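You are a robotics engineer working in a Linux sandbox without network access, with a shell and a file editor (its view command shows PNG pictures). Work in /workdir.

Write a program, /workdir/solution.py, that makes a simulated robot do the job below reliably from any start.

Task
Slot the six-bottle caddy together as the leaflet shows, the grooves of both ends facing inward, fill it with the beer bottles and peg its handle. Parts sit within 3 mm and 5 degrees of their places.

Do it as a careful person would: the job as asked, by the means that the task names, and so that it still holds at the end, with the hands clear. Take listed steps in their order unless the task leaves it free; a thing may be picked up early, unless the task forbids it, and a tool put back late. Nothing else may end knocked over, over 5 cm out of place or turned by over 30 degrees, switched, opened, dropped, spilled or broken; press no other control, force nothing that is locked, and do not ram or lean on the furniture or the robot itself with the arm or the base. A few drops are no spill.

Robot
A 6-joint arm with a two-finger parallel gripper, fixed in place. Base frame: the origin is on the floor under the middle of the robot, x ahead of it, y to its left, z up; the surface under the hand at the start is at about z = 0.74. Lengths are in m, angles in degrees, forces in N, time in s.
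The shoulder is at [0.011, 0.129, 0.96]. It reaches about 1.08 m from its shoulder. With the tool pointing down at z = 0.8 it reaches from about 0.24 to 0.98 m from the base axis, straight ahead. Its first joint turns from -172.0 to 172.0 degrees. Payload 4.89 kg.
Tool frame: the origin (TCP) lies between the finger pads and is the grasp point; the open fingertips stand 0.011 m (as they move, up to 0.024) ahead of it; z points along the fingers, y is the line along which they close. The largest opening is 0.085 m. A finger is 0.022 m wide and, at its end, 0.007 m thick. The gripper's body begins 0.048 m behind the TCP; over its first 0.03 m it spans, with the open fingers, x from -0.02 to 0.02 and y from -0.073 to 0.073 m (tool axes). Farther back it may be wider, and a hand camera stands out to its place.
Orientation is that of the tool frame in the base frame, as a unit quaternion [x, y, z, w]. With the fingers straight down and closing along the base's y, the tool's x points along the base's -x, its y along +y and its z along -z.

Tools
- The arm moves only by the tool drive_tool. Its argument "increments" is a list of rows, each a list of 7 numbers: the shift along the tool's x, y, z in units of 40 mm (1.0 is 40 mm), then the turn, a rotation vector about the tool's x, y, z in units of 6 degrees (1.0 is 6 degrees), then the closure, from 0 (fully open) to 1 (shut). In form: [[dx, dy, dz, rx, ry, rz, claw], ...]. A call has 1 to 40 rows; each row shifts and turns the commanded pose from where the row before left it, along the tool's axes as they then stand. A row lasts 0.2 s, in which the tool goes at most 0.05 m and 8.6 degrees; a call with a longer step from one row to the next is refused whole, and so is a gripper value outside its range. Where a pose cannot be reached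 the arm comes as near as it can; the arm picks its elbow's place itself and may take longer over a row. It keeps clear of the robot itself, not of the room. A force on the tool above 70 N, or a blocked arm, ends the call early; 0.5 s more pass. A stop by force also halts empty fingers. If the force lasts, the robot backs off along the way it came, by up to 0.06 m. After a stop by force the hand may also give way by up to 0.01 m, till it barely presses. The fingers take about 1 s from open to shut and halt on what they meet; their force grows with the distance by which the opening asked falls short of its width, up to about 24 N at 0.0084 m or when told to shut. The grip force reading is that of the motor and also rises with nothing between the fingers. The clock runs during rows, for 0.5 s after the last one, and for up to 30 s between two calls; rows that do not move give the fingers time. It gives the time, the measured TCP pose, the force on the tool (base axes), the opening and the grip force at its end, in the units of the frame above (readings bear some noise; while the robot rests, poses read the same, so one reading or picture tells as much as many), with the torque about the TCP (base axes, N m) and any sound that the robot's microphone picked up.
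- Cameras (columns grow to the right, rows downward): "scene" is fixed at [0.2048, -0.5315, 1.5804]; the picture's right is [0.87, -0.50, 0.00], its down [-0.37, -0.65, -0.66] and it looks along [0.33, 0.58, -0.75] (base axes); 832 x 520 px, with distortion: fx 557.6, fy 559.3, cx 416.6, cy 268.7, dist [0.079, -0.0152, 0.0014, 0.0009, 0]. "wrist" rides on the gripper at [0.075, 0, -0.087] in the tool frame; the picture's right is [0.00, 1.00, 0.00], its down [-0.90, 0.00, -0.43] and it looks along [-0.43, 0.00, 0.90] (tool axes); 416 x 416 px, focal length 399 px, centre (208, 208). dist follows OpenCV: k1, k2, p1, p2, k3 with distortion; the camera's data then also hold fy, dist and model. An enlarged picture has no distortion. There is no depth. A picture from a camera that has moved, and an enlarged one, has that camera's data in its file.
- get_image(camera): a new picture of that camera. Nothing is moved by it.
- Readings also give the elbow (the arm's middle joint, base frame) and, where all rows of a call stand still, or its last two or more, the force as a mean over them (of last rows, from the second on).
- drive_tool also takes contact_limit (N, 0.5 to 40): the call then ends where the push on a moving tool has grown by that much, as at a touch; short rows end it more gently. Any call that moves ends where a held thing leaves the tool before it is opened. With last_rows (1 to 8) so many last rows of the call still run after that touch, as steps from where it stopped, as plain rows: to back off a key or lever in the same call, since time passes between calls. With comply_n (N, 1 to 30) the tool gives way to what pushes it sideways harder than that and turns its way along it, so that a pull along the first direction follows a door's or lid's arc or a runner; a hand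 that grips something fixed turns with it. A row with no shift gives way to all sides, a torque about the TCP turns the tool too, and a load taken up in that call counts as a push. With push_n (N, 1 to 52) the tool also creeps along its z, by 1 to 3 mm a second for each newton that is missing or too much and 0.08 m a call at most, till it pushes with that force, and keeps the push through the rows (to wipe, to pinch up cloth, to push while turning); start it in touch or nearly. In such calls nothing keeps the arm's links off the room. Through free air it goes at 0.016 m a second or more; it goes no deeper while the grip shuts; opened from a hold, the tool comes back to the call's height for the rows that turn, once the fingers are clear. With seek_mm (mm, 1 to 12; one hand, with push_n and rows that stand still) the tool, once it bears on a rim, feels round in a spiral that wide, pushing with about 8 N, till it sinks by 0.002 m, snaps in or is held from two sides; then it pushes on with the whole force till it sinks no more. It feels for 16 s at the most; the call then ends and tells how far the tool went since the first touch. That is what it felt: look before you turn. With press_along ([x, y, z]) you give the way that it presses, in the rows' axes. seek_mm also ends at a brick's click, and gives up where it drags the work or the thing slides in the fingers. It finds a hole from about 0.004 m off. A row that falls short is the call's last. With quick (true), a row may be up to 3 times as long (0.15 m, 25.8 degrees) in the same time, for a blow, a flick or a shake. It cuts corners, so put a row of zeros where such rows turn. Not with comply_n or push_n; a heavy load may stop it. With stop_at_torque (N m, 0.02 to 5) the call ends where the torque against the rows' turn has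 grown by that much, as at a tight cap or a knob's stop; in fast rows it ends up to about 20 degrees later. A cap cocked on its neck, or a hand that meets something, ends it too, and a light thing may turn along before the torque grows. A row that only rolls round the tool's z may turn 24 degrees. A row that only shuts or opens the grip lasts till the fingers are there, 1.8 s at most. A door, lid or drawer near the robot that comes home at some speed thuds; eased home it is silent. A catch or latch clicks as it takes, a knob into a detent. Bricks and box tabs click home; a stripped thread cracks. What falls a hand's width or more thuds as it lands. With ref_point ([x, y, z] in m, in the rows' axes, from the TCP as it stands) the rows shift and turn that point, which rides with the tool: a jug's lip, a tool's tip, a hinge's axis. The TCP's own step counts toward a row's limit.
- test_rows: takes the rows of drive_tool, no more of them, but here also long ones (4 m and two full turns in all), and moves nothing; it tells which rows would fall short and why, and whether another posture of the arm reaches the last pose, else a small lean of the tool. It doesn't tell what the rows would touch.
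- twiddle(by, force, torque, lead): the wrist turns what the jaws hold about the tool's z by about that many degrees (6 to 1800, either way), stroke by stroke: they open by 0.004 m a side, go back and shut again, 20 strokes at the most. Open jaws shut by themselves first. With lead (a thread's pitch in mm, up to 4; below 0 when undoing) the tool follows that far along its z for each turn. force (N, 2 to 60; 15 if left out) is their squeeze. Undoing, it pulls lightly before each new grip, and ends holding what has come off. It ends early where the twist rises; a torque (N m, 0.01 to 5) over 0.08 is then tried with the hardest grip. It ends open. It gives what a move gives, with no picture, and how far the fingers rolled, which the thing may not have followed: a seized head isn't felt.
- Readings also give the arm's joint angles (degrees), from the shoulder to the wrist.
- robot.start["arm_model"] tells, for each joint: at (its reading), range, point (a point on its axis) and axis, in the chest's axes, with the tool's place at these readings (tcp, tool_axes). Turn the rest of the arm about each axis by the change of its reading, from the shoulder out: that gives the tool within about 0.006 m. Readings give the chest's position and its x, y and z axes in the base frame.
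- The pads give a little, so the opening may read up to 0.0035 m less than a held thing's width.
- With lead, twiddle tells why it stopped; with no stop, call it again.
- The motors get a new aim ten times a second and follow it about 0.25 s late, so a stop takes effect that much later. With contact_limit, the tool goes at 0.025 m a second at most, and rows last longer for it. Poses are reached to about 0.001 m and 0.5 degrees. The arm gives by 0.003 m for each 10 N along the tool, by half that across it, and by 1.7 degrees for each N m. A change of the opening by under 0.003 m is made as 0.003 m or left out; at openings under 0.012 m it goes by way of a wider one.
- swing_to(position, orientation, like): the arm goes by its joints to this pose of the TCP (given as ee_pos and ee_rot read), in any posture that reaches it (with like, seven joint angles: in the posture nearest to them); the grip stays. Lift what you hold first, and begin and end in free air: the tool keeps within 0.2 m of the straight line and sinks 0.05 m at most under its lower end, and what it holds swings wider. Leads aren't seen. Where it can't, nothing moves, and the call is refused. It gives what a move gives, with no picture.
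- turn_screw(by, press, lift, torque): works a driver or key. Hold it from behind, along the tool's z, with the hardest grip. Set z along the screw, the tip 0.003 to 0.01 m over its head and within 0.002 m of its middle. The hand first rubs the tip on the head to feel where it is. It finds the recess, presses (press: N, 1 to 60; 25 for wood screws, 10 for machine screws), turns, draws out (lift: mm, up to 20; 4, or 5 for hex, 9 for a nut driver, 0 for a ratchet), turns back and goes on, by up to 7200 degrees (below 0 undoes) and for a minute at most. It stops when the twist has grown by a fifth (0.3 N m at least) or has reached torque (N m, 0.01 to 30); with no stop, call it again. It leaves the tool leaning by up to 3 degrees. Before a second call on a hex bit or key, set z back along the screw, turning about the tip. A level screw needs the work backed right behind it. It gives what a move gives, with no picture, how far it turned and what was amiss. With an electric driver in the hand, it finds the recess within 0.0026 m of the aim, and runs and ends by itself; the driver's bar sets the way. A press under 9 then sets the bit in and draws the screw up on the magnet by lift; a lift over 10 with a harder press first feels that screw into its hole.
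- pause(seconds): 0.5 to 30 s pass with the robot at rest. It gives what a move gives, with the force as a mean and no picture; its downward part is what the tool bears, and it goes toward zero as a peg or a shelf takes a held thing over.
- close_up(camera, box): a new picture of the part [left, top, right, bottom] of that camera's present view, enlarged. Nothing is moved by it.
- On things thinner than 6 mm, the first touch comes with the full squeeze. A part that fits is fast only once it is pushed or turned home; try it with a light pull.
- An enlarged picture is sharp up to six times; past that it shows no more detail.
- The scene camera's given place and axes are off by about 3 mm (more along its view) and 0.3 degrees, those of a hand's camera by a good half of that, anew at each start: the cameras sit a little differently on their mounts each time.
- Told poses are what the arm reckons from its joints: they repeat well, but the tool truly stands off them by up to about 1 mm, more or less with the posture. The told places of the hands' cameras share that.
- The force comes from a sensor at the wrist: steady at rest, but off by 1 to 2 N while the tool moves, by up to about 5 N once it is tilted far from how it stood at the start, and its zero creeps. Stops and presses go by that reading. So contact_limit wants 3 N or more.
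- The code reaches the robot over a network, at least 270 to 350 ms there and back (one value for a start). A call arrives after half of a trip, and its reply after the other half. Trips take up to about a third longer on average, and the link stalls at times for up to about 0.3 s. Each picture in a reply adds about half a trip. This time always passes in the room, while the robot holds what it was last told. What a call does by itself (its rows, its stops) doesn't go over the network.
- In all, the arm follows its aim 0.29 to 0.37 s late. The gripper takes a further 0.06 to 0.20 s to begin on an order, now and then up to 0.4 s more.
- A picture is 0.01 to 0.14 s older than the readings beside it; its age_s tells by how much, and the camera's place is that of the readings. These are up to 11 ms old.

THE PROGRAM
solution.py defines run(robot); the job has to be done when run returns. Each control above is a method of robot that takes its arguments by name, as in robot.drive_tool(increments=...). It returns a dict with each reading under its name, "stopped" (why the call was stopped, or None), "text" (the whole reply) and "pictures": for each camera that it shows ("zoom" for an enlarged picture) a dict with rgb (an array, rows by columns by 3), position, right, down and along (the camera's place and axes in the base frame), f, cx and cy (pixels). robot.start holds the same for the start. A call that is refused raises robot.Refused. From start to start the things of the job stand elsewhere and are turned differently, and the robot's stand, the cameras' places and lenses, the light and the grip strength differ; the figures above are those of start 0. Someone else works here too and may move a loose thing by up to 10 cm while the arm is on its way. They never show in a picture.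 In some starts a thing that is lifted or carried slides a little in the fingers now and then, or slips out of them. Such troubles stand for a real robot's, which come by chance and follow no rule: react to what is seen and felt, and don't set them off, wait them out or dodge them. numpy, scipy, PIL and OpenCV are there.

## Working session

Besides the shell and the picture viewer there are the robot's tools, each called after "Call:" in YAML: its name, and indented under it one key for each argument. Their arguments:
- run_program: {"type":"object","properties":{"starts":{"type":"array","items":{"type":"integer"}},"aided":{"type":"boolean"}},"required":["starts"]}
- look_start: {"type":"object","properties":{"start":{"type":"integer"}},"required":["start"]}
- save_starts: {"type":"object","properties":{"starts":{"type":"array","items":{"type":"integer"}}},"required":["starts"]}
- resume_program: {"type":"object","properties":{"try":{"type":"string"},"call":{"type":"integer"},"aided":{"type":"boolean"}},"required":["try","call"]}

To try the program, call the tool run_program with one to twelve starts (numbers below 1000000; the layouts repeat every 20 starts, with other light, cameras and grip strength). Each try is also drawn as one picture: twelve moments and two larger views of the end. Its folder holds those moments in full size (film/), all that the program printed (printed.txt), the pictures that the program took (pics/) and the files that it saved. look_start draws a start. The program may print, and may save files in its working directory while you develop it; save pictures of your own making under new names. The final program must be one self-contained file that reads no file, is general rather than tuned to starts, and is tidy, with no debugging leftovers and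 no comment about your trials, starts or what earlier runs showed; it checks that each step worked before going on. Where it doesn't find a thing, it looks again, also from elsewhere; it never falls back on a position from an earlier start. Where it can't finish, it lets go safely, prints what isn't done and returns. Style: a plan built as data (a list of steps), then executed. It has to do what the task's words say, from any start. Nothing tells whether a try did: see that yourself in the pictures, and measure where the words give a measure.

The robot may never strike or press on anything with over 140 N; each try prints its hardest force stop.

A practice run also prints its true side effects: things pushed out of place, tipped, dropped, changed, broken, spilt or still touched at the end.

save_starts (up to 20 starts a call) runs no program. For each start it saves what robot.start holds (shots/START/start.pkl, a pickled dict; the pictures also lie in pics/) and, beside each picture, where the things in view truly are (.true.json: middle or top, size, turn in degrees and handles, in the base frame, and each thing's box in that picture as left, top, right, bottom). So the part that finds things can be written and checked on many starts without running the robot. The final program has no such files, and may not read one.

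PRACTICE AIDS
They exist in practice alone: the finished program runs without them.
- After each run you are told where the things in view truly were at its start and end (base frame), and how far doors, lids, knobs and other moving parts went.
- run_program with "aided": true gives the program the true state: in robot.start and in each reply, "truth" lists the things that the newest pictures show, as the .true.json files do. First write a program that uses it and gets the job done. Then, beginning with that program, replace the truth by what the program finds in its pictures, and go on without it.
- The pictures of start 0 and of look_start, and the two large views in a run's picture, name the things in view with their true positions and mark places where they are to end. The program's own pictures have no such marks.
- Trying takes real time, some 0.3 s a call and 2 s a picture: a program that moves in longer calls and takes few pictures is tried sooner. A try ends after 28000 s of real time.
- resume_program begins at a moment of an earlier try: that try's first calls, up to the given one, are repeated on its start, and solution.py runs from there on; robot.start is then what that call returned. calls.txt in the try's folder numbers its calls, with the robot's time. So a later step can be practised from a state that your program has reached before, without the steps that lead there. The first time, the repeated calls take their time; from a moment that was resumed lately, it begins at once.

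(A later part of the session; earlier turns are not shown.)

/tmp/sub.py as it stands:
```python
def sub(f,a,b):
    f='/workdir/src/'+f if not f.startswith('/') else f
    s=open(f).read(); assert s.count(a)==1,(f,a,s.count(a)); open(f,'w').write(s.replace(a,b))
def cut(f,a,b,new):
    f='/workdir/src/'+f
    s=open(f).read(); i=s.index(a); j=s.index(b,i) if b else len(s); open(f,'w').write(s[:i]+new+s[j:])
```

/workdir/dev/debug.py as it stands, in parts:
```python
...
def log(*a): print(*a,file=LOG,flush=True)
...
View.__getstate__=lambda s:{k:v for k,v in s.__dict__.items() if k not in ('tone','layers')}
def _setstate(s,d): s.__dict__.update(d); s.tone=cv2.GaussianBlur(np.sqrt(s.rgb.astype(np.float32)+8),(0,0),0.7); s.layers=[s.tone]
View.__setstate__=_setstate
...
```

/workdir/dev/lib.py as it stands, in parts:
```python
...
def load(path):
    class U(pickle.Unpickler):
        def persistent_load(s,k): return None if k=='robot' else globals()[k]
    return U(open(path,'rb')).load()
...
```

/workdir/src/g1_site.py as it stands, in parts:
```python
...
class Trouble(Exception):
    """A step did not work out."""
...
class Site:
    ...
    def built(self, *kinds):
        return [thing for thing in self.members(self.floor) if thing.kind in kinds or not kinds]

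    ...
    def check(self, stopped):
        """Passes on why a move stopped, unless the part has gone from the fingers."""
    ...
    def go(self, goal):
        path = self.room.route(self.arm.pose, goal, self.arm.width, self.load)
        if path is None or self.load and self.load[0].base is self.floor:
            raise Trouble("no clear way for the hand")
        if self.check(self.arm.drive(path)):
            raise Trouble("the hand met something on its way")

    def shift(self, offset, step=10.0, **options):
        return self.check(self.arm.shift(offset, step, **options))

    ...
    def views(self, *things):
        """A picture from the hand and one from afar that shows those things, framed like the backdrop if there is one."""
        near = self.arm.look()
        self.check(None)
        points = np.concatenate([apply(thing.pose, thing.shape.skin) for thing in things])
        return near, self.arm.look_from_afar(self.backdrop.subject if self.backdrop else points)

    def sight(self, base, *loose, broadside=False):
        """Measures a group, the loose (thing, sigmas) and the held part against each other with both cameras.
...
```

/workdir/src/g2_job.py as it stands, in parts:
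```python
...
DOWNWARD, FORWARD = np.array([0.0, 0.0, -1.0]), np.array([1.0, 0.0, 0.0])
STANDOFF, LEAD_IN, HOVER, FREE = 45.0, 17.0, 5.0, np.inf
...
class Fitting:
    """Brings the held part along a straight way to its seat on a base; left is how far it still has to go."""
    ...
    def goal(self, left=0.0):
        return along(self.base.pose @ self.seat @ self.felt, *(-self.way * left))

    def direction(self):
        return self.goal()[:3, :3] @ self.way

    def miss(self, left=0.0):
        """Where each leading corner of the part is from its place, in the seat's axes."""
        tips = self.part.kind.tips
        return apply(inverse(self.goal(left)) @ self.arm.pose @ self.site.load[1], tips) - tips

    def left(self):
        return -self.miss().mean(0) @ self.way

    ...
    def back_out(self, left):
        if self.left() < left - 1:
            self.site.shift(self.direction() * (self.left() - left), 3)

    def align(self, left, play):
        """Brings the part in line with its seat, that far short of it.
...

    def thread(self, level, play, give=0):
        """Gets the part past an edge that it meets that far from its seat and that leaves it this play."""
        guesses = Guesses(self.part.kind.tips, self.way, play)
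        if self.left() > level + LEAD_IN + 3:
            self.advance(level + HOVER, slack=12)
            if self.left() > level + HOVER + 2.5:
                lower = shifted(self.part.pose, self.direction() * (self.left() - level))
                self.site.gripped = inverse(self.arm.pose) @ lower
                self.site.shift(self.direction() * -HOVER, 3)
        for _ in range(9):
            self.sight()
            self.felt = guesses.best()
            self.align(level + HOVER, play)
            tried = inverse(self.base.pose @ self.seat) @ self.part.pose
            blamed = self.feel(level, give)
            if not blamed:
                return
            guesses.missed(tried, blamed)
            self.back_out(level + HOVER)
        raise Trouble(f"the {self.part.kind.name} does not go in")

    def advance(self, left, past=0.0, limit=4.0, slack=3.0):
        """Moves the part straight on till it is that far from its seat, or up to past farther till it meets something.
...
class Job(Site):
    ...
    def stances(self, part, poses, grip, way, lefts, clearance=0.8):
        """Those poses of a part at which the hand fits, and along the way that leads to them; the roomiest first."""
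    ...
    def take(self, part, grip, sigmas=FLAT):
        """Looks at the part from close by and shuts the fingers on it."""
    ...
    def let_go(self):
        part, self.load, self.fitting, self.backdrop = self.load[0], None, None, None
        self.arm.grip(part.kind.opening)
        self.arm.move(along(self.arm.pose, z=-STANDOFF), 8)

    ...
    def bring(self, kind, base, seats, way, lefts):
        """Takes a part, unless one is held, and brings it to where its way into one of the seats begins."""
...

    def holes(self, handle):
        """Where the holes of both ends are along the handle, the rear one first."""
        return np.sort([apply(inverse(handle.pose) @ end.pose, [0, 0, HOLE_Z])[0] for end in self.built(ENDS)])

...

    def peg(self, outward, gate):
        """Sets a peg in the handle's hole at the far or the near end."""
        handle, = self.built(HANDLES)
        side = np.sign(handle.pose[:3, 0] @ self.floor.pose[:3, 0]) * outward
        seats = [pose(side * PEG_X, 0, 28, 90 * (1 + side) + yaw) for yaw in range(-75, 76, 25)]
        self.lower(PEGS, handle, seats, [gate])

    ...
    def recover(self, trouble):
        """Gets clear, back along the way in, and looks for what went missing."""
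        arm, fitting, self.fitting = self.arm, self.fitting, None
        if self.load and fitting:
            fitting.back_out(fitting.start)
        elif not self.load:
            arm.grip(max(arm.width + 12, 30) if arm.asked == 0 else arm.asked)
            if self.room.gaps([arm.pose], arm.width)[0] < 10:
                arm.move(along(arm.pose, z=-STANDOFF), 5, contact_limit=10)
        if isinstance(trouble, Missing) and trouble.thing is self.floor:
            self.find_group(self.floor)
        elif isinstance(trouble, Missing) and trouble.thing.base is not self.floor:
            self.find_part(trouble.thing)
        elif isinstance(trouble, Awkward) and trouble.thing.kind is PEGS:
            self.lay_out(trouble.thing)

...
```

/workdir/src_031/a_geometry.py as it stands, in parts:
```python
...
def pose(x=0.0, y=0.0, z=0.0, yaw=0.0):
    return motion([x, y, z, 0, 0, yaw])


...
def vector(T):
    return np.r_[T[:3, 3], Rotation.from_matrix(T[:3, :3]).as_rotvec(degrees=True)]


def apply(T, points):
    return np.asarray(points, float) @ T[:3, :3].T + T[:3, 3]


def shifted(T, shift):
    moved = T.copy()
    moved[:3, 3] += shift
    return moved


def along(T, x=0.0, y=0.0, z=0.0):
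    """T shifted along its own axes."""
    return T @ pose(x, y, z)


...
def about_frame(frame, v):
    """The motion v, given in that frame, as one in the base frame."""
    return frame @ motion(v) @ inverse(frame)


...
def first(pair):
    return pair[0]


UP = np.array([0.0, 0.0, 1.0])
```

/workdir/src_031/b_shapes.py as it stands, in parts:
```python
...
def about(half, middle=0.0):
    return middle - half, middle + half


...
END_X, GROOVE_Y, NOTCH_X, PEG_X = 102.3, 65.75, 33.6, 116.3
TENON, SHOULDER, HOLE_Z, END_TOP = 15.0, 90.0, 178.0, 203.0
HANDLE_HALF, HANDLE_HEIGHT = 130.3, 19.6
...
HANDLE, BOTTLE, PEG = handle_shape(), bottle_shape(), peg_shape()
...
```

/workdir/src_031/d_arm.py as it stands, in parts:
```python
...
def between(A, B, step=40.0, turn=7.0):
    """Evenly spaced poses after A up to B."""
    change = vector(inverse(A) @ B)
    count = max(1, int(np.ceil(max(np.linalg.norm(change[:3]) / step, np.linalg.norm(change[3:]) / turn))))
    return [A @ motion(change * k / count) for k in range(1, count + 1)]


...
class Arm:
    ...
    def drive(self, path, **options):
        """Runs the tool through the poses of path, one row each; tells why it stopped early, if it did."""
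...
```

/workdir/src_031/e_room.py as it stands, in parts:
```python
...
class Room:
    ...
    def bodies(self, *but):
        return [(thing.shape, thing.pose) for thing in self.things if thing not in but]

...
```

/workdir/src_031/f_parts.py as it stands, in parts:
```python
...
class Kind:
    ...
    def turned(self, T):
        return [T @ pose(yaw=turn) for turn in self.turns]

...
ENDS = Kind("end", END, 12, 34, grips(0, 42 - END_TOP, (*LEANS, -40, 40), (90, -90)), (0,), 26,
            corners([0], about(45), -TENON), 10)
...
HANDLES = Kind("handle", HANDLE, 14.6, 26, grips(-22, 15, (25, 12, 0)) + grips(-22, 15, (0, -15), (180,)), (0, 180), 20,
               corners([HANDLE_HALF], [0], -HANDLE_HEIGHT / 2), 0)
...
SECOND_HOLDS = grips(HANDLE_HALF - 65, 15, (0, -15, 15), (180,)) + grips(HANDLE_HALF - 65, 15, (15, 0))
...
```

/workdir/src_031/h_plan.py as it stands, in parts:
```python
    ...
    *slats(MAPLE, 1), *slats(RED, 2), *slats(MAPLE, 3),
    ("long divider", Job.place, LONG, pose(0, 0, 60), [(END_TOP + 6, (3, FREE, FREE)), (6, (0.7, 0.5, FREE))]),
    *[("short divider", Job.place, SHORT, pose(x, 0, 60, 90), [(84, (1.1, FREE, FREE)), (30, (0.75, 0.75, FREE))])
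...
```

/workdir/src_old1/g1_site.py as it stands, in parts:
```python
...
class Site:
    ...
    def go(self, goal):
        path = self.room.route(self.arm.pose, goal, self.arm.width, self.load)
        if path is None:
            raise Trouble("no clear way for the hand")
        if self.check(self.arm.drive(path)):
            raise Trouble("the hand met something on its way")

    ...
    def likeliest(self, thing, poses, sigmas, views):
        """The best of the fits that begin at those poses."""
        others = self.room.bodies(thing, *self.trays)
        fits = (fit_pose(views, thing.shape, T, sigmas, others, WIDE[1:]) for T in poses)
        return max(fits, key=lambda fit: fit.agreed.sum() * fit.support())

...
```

```bash
cd /workdir; cat > /tmp/e.py <<'E'
exec(open('/tmp/sub.py').read())
cut('g2_job.py','''    def holes(self, handle):''','''    def peg(self, outward''','''    def holes(self, T):
        """Where the holes of both ends are along a handle at T, the rear one first."""
        return np.sort([apply(inverse(T) @ end.pose, [0, 0, HOLE_Z])[0] for end in self.built(ENDS)])

    def start_handle(self, gate):
        """Pushes the handle through one end until it balances there; the end leans along with it."""
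        seats = HANDLES.turned(pose(z=HOLE_Z + HANDLE_HEIGHT / 2))
        fitting = self.bring(HANDLES, self.floor, seats, FORWARD, (END_X, gate[0] + LEAD_IN))
        fitting.thread(*gate)
        fitting.advance(END_X, limit=5)
        self.ends_lean = True
        for _ in range(4):
            fitting.sight()
            short = self.holes(fitting.part.pose)[0]
            if short < 1.5:
                break
            self.shift(fitting.direction() * short, 3, contact_limit=4)
        self.let_go()
        fitting.part.base, fitting.part.seat = self.floor, fitting.seat

    def retake(self, handle):
        """Takes the handle between the ends; it may have tipped in its hole and moved with that end."""
        seat = self.floor.pose @ handle.seat
        level = along(seat, x=(inverse(seat) @ handle.pose)[0, 3] - 4)
        for grip in SECOND_HOLDS:
            if self.stances(handle, [seat], grip, FORWARD, (0, END_X)) and self.stances(handle, [level], grip, DOWNWARD, (0, 0)):
                self.go(along(level @ grip, z=-STANDOFF))
                self.sight(self.floor)
                handle.pose = likeliest(self.views(self.floor, handle), HANDLE, level, (16, 1, 1, 0, 9, 1),
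                                        (2, 0.7, 0.7, 0.5, 1, 1), self.room.bodies(handle),
                                        along(seat, -END_X, 0, -HANDLE_HEIGHT / 2)).pose
                self.sight(self.floor, (handle, (1, 0.5, 0.5, 0.5, 1, 1)))
                log('  holes', self.holes(seat) - about(END_X), vector(inverse(self.floor.pose @ handle.seat) @ handle.pose))
                return self.take(handle, grip, (2, 0.5, 0.3, 0, 0.3, 0.5))
        raise Trouble("no room for the hand on the handle")

    def straighten(self, fitting):
        """Stands the ends upright, which lean along with the handle and stay so on the slats that they shift.

        The handle bears on the end that leans more and draws it back, and then lifts off both.
        """
        for _ in range(5):
            fitting.sight()
            leans = self.holes(fitting.goal()) - about(END_X)
            log('  holes', leans, fitting.miss())
            fitting.align(0, (2, 2, 2))
            if np.abs(leans).max() < 2.5:
                return
            k, home = np.abs(leans).argmax(), self.arm.pose
            side, ahead = 2 * k - 1, fitting.direction() * leans[k]
            bearing = about_frame(along(fitting.goal(), x=-side * END_X), [0, 0, 0, 0, 0.9 * side, 0]) @ home
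            path = between(home, shifted(home, ahead), 4) + [shifted(bearing, ahead)] * 2
            path += between(path[-1], bearing, 3) + [bearing]
            self.check(self.arm.drive(path + [shifted(home, UP * z) for z in np.repeat([0, 1.2, 2.4, 0], 3)]))

    def finish_handle(self, gate):
        """Pushes the handle on through the other end."""
        handle, = self.built(HANDLES)
        self.retake(handle)
        fitting = self.fitting = Fitting(self, self.floor, along(handle.seat, z=0.5), FORWARD)
        fitting.sight()
        if fitting.left() > gate[0] - 12:
            fitting.align(fitting.left(), (FREE, 1.5, 1.5))
            fitting.thread(*gate)
        fitting.advance(0, limit=5)
        self.straighten(Fitting(self, self.floor, handle.seat, FORWARD))
        self.let_go()
        self.sight(self.floor, (handle, (2, 0.5, 0.5, 0.2, 0.2, 0.2)))
        seat = self.floor.pose @ handle.seat
        log('  holes', self.holes(seat) - about(END_X), vector(inverse(seat) @ handle.pose))
        if np.abs(self.holes(seat) - about(END_X)).max() > 4.5 or np.linalg.norm((handle.pose - seat)[:3, 3]) > 2.3:
            raise Trouble("the handle and the ends do not sit in their places")

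''')
sub('g2_job.py','''        if self.load and fitting:
            fitting.back_out(fitting.start)
''','''        if self.load and self.load[0].base is self.floor:
            if fitting and fitting.left() < fitting.start - 4:
                self.shift(fitting.direction() * -3, 3)
                self.shift(fitting.direction() * (fitting.left() - fitting.start), 3, contact_limit=5)
            self.let_go()
        elif self.load and fitting:
            fitting.back_out(fitting.start)
''')
sub('g1_site.py','if path is None or self.load and self.load[0].base is self.floor:','if path is None:')
sub('g2_job.py','''    def thread(self, level, play, give=0):
        """Gets the part past an edge that it meets that far from its seat and that leaves it this play."""
''','''    def slide_in(self, level):
        """Slides the part round on the edge that it bears on; tells whether it sank past it."""
        way = self.direction() @ self.arm.pose[:3, :3]
        self.site.check(self.arm.drive([self.arm.pose] * 2, push_n=8, seek_mm=3, press_along=[*map(float, way)]))
        log('  seek', self.left(), self.miss(), self.arm.reply['text'][:500])
        return self.left() < level - 3

    def thread(self, level, play, give=0, sliding=False):
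        """Gets the part past an edge that it meets that far from its seat and that leaves it this play.

        The edge may give way by so much; on a flat one the part can be slid about.
        """
''')
sub('g2_job.py','''            if not blamed:
                return
''','''            if not blamed or sliding and self.slide_in(level):
                return
''')
sub('h_plan.py','(6, (0.7, 0.5, FREE))]','(6, (0.7, 0.5, FREE), 0, True)]')
E
python3 /tmp/e.py; sed -i 's/^def _setstate(s,d)/def _setstate(s,d)/' dev/debug.py; dev/build.sh 10 031_start60 9
```

```text
STEP 9 long divider call 251 real 455 cpu 30
```

```bash
cd /workdir; ls; wc -l src/*.py; df -h . | tail -1; cat dev/build.sh; cat src/a_geometry.py src/b_shapes.py
```

```text
__pycache__
dev
pics
runs
shots
solution.py
src
src_030
src_031
src_old1
src_v1
start0
view
   73 src/a_geometry.py
  211 src/b_shapes.py
  300 src/c_vision.py
  156 src/d_arm.py
  101 src/e_room.py
   78 src/f_parts.py
  313 src/g1_site.py
  416 src/g2_job.py
   53 src/h_plan.py
 1701 total
/dev/vda        252G   12G   71G  14% /
#!/bin/bash
# usage: build.sh [last step] [run folder, step to resume]
cd /workdir; cat src/[a-h]*.py dev/debug.py $EXTRA > solution.py
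echo "LAST=${1:-99}" >> solution.py
if [ -n "$2" ]; then echo "RESUME=('$2',$3)" >> solution.py; grep -E "^(STEP $3 |END)" runs/$2/log.txt | head -1; else echo "RESUME=None" >> solution.py; fi
python3 -m py_compile solution.py
"""Builds the six-bottle caddy, fills it and pegs its handle.

Lengths are in mm and angles in degrees; a pose is a 4 x 4 matrix.
"""
from copy import copy
from dataclasses import dataclass
from functools import lru_cache
from itertools import islice, product

import cv2
import numpy as np
from numpy.linalg import inv as inverse
from scipy.spatial import ConvexHull
from scipy.spatial.transform import Rotation


# ---------------------------------------------------------------- poses

def pose(x=0.0, y=0.0, z=0.0, yaw=0.0):
    return motion([x, y, z, 0, 0, yaw])


def motion(v):
    """The pose of a shift v[:3] and a rotation vector v[3:]."""
    T = np.eye(4)
    T[:3, :3] = cv2.Rodrigues(np.radians(np.array(v[3:6], float)))[0]
    T[:3, 3] = v[:3]
    return T


def vector(T):
    return np.r_[T[:3, 3], Rotation.from_matrix(T[:3, :3]).as_rotvec(degrees=True)]


def apply(T, points):
    return np.asarray(points, float) @ T[:3, :3].T + T[:3, 3]


def shifted(T, shift):
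    moved = T.copy()
    moved[:3, 3] += shift
    return moved


def along(T, x=0.0, y=0.0, z=0.0):
    """T shifted along its own axes."""
    return T @ pose(x, y, z)


def heading(T):
    return np.degrees(np.arctan2(T[1, 0], T[0, 0]))


def levelled(T):
    return pose(*T[:3, 3], heading(T))


def about_frame(frame, v):
    """The motion v, given in that frame, as one in the base frame."""
    return frame @ motion(v) @ inverse(frame)


def unit(v):
    return v / np.linalg.norm(v, axis=-1, keepdims=True)


def first(pair):
    return pair[0]


UP = np.array([0.0, 0.0, 1.0])


# ---------------------------------------------------------------- shapes

ROUNDING = 1.2


class Shape:
    """Straight edges and round sections about z to look for, and convex solids that block and hide.

    An edge is its two end points and, on a box, the normals of its two faces scaled by their widths.
    """

    def __init__(self):
        self.edges, self.tubes, self.solids = [], [], []
        self.skin = np.zeros((0, 3))

    def line(self, *points):
        self.edges += [np.array([a, b, (0, 0, 0), (0, 0, 0)], float) for a, b in zip(points, points[1:])]
        return self

    def loop(self, *points):
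        return self.line(*points, points[0])

    def rim(self, xs, ys, z):
        return self.loop((xs[0], ys[0], z), (xs[1], ys[0], z), (xs[1], ys[1], z), (xs[0], ys[1], z))

    def ring(self, radius, z, x=0.0, y=0.0):
        return self.loop(*(circle(radius * 1.005, z, 24) + [x, y, 0]))

    def solid(self, points):
        hull = ConvexHull(points)
        self.solids.append(np.unique(hull.equations.round(6), axis=0))
        sides = hull.points[np.concatenate([hull.simplices[:, pair] for pair in ([0, 1], [1, 2], [2, 0])])]
        skin = np.concatenate([self.skin, hull.points, spaced(sides, 7.0)[0]])
        self.skin = skin[np.unique(np.floor(skin / 6), axis=0, return_index=True)[1]]
        return self

    def block(self, xs, ys, zs):
        return self.solid(list(product(xs, ys, zs)))

    def box(self, xs, ys, zs):
        """A block with its twelve edges."""
        spans = np.array([xs, ys, zs], float)
        sizes = np.diff(spans)[:, 0]
        for (run, a, b), i, j in product(((0, 1, 2), (1, 2, 0), (2, 0, 1)), (0, 1), (0, 1)):
            edge = np.zeros((4, 3))
            edge[:2, run], edge[:2, a], edge[:2, b] = spans[run], spans[a, i], spans[b, j]
            edge[2, a], edge[3, b] = (2 * i - 1) * sizes[b], (2 * j - 1) * sizes[a]
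            self.edges.append(edge)
        return self.block(xs, ys, zs)

    def tube(self, low, high, outlined=True):
        """A round section between two (radius, z) pairs."""
        if outlined:
            self.tubes.append((low, high))
        return self.solid(np.concatenate([circle(*low, 12), circle(*high, 12)]))

    def add(self, other, T):
        self.edges += [np.r_[apply(T, edge[:2]), edge[2:] @ T[:3, :3].T] for edge in other.edges]
        self.solids += [planes @ inverse(T) for planes in other.solids]
        self.skin = np.concatenate([self.skin, apply(T, other.skin)])
        return self

    def outline(self, spacing, eye):
        """Points, with tangents, along the edges and the round sections' outlines as seen from eye.

        A box's edges are rounded; those that lie within its outline count only between two well-seen faces.
        """
        edges = np.reshape(self.edges, (-1, 4, 3))
        plain = ~edges[:, 2].any(1)
        ends, faces = edges[~plain, :2], edges[~plain, 2:]
        widths = np.einsum("efk,ek->ef", faces, unit(eye - ends.mean(1)))
        outer = widths.prod(1) < 0
        shares = np.where(outer[:, None], np.abs(widths / np.linalg.norm(faces, axis=2))[:, ::-1], 1)
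        inset = ROUNDING * np.einsum("ef,efk->ek", 1 - unit(shares), unit(faces))
        edges = [*edges[plain, :2], *(ends - inset[:, None])[outer | (widths.min(1) > 9)]]
        for low, high in self.tubes:
            slope = (high[0] - low[0]) / (high[1] - low[1])
            share = (low[0] + slope * (eye[2] - low[1])) / max(np.hypot(*eye[:2]), 1e-6)
            if abs(share) < 0.9:
                for a in np.arctan2(eye[1], eye[0]) + np.arccos(share) * np.array([-1, 1]):
                    edges.append(np.array([(r * np.cos(a), r * np.sin(a), z) for r, z in (low, high)]))
        return spaced(np.array(edges), spacing)


def spaced(edges, spacing):
    """Points along the edges, their tangents, and how many points share the edge of each."""
    spans = edges[:, 1] - edges[:, 0]
    counts = np.maximum(1, (np.linalg.norm(spans, axis=1) / spacing).astype(int))
    index = np.repeat(np.arange(len(edges)), counts)
    share = (np.arange(len(index)) - np.repeat(np.cumsum(counts) - counts, counts) + 0.5) / counts[index]
    return edges[index, 0] + share[:, None] * spans[index], unit(spans)[index], counts[index]


def circle(radius, z, count):
    turn = np.arange(count) * 2 * np.pi / count
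    return np.column_stack([radius * np.cos(turn), radius * np.sin(turn), np.full(count, z)])


def about(half, middle=0.0):
    return middle - half, middle + half


TABLE_Z, FLOOR_Z, TRAY_Z = 740.0, 758.0, 760.0
END_X, GROOVE_Y, NOTCH_X, PEG_X = 102.3, 65.75, 33.6, 116.3
TENON, SHOULDER, HOLE_Z, END_TOP = 15.0, 90.0, 178.0, 203.0
HANDLE_HALF, HANDLE_HEIGHT = 130.3, 19.6


def floor_shape():
    """Origin: the middle of the top face; x runs from end to end."""
    shape = Shape().rim(about(123.1), about(85), 0).block(about(123), about(85), (-18, 0))
    for x in (-END_X, END_X):
        shape.rim(about(6.2, x), about(45.3), 0)
    return shape.rim(about(93.5), about(4.85), 0)


def end_shape():
    """Origin: where the tenon meets the board; the grooves face +x."""
    shape, t = Shape(), 5.8
    half = [(56, SHOULDER), (25, 165.7), (25, 191.8), (14.8, END_TOP)]
    profile = half + [(-y, z) for y, z in half[::-1]]
    for x in (-t, t):
        shape.line(*[(x, y, z) for y, z in profile])
        shape.loop(*[(x, y * 8.05, HOLE_Z + z * 10.7) for y, z in ((-1, -1), (1, -1), (1, 1), (-1, 1))])
    for side in (-1, 1):
        near, far = side * (GROOVE_Y - 3.55), side * (GROOVE_Y + 3.55)
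        top = [(-t, side * 56), (-t, side * 79), (t, side * 79), (t, far), (0.5, far), (0.5, near), (t, near),
               (t, side * 56)]
        shape.line(*[(x, y, SHOULDER) for x, y in top])
        for x, y in top[1:4] + top[6:7]:
            shape.line((x, y, 0), (x, y, SHOULDER))
        shape.line((-t, side * 14.8, END_TOP), (t, side * 14.8, END_TOP))
    shape.block(about(t), about(79), (0, SHOULDER)).block(about(t), about(45), (-TENON, 0))
    shape.solid([(x, y, z) for x in (-t, t) for y, z in profile[:2] + profile[-2:]])
    return shape.solid([(x, y, z) for x in (-t, t) for y, z in profile[1:-1]])


def slat_shape():
    """Origin: the middle of the top edge; its rounding shows as a line just short of each end."""
    shape = Shape().box(about(100.4), about(2.85), (-28, 0))
    for x in about(99.5):
        shape.line((x, -2.2, 0), (x, 2.2, 0))
    return shape


def long_divider_shape():
    """Origin: the middle of the top edge; the notches open upward."""
    shape, ys = Shape().box(about(92.7), about(4.35), (-66, 0)), about(4.35)
    for x in (*about(5.3, -NOTCH_X), *about(5.3, NOTCH_X)):
        shape.line((x, ys[0], -30), (x, ys[0], 0), (x, ys[1], 0), (x, ys[1], -30))
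    return shape


def handle_shape():
    """Origin: the middle of the top face."""
    shape = Shape().box(about(HANDLE_HALF), about(7.3), (-HANDLE_HEIGHT, 0))
    return shape.ring(4.05, 0, -PEG_X).ring(4.05, 0, PEG_X)


def bottle_shape():
    """Origin: the middle of the cap's top."""
    shape = Shape().ring(12.9, 0).ring(26.5, -163.5).tube((14.6, -6), (12.8, 0), False)
    profile = [(26.4, -166), (26.4, -85), (23.4, -67), (15.2, -48), (13.2, -33), (11.5, -6)]
    for low, high in zip(profile, profile[1:]):
        shape.tube(low, high)
    return shape


def peg_shape():
    """Origin: the middle of the head's top."""
    shape = Shape().ring(5.1, 0).tube((6.5, -1.5), (5.1, 0), False)
    return shape.tube((6.5, -28), (6.5, -1.5)).tube((3.5, -43.5), (3.5, -28))


FLOOR, END, SLAT, LONG_DIVIDER = floor_shape(), end_shape(), slat_shape(), long_divider_shape()
HANDLE, BOTTLE, PEG = handle_shape(), bottle_shape(), peg_shape()
SHORT_DIVIDER = Shape().box(about(61.1), about(4.35), (-60, 0))
TRAY = Shape().box(about(154), about(144), (TABLE_Z - TRAY_Z, 0))
TABLE = Shape().block((330, 1500), about(1200), (-40, 0))


def fingertip(opening):
    """How far the fingertips stand ahead of the TCP."""
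    return float(np.interp(opening, [0, 15, 30, 45, 60, 85], [24, 23.8, 22.8, 21, 18.2, 11]))


@lru_cache(maxsize=None)
def fingers(opening, margin=0.0):
    """The fingers and their links in the tool frame."""
    shape, gap, tip = Shape(), opening / 2 - margin / 2, fingertip(opening) + margin
    wide, back = np.interp(opening, [10, 40, 85], [64, 68, 69]), np.interp(opening, [10, 40, 85], [-64, -72, -87])
    finger = [(gap, tip), (gap + 7.5 + margin, tip), (gap + 13 + margin, tip - 14), (gap + 13 + margin, tip - 40),
              (gap, tip - 40)]
    inner = [(gap, tip - 37), (gap + 17, tip - 37), (gap + 17, tip - 48), (20, -80), (6, -80), (6, -58)]
    outer = [(gap + 15, tip - 37), (gap + 33, tip - 41), (gap + 34, tip - 47), (wide, back + 3), (wide, back - 7),
             (30, -95), (gap + 10, tip - 50)]
    for side, (half, profile) in product((-1, 1), ((11, finger), (19.5, inner), (14, outer))):
        shape.solid([(x, side * y, z) for x in about(half + margin) for y, z in profile])
    return shape


def palm_shape():
    """The gripper's body with its camera, in the tool frame."""
    shape = Shape().block(about(20), about(42), (-85, -48)).tube((40, -200), (40, -76), False)
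    shape.block((-59, -35), about(22), (-122, -78)).block((30, 85), about(7), (-130, -98))
    return shape.block((58, 103), about(15), (-118, -73))


PALM = palm_shape()
```

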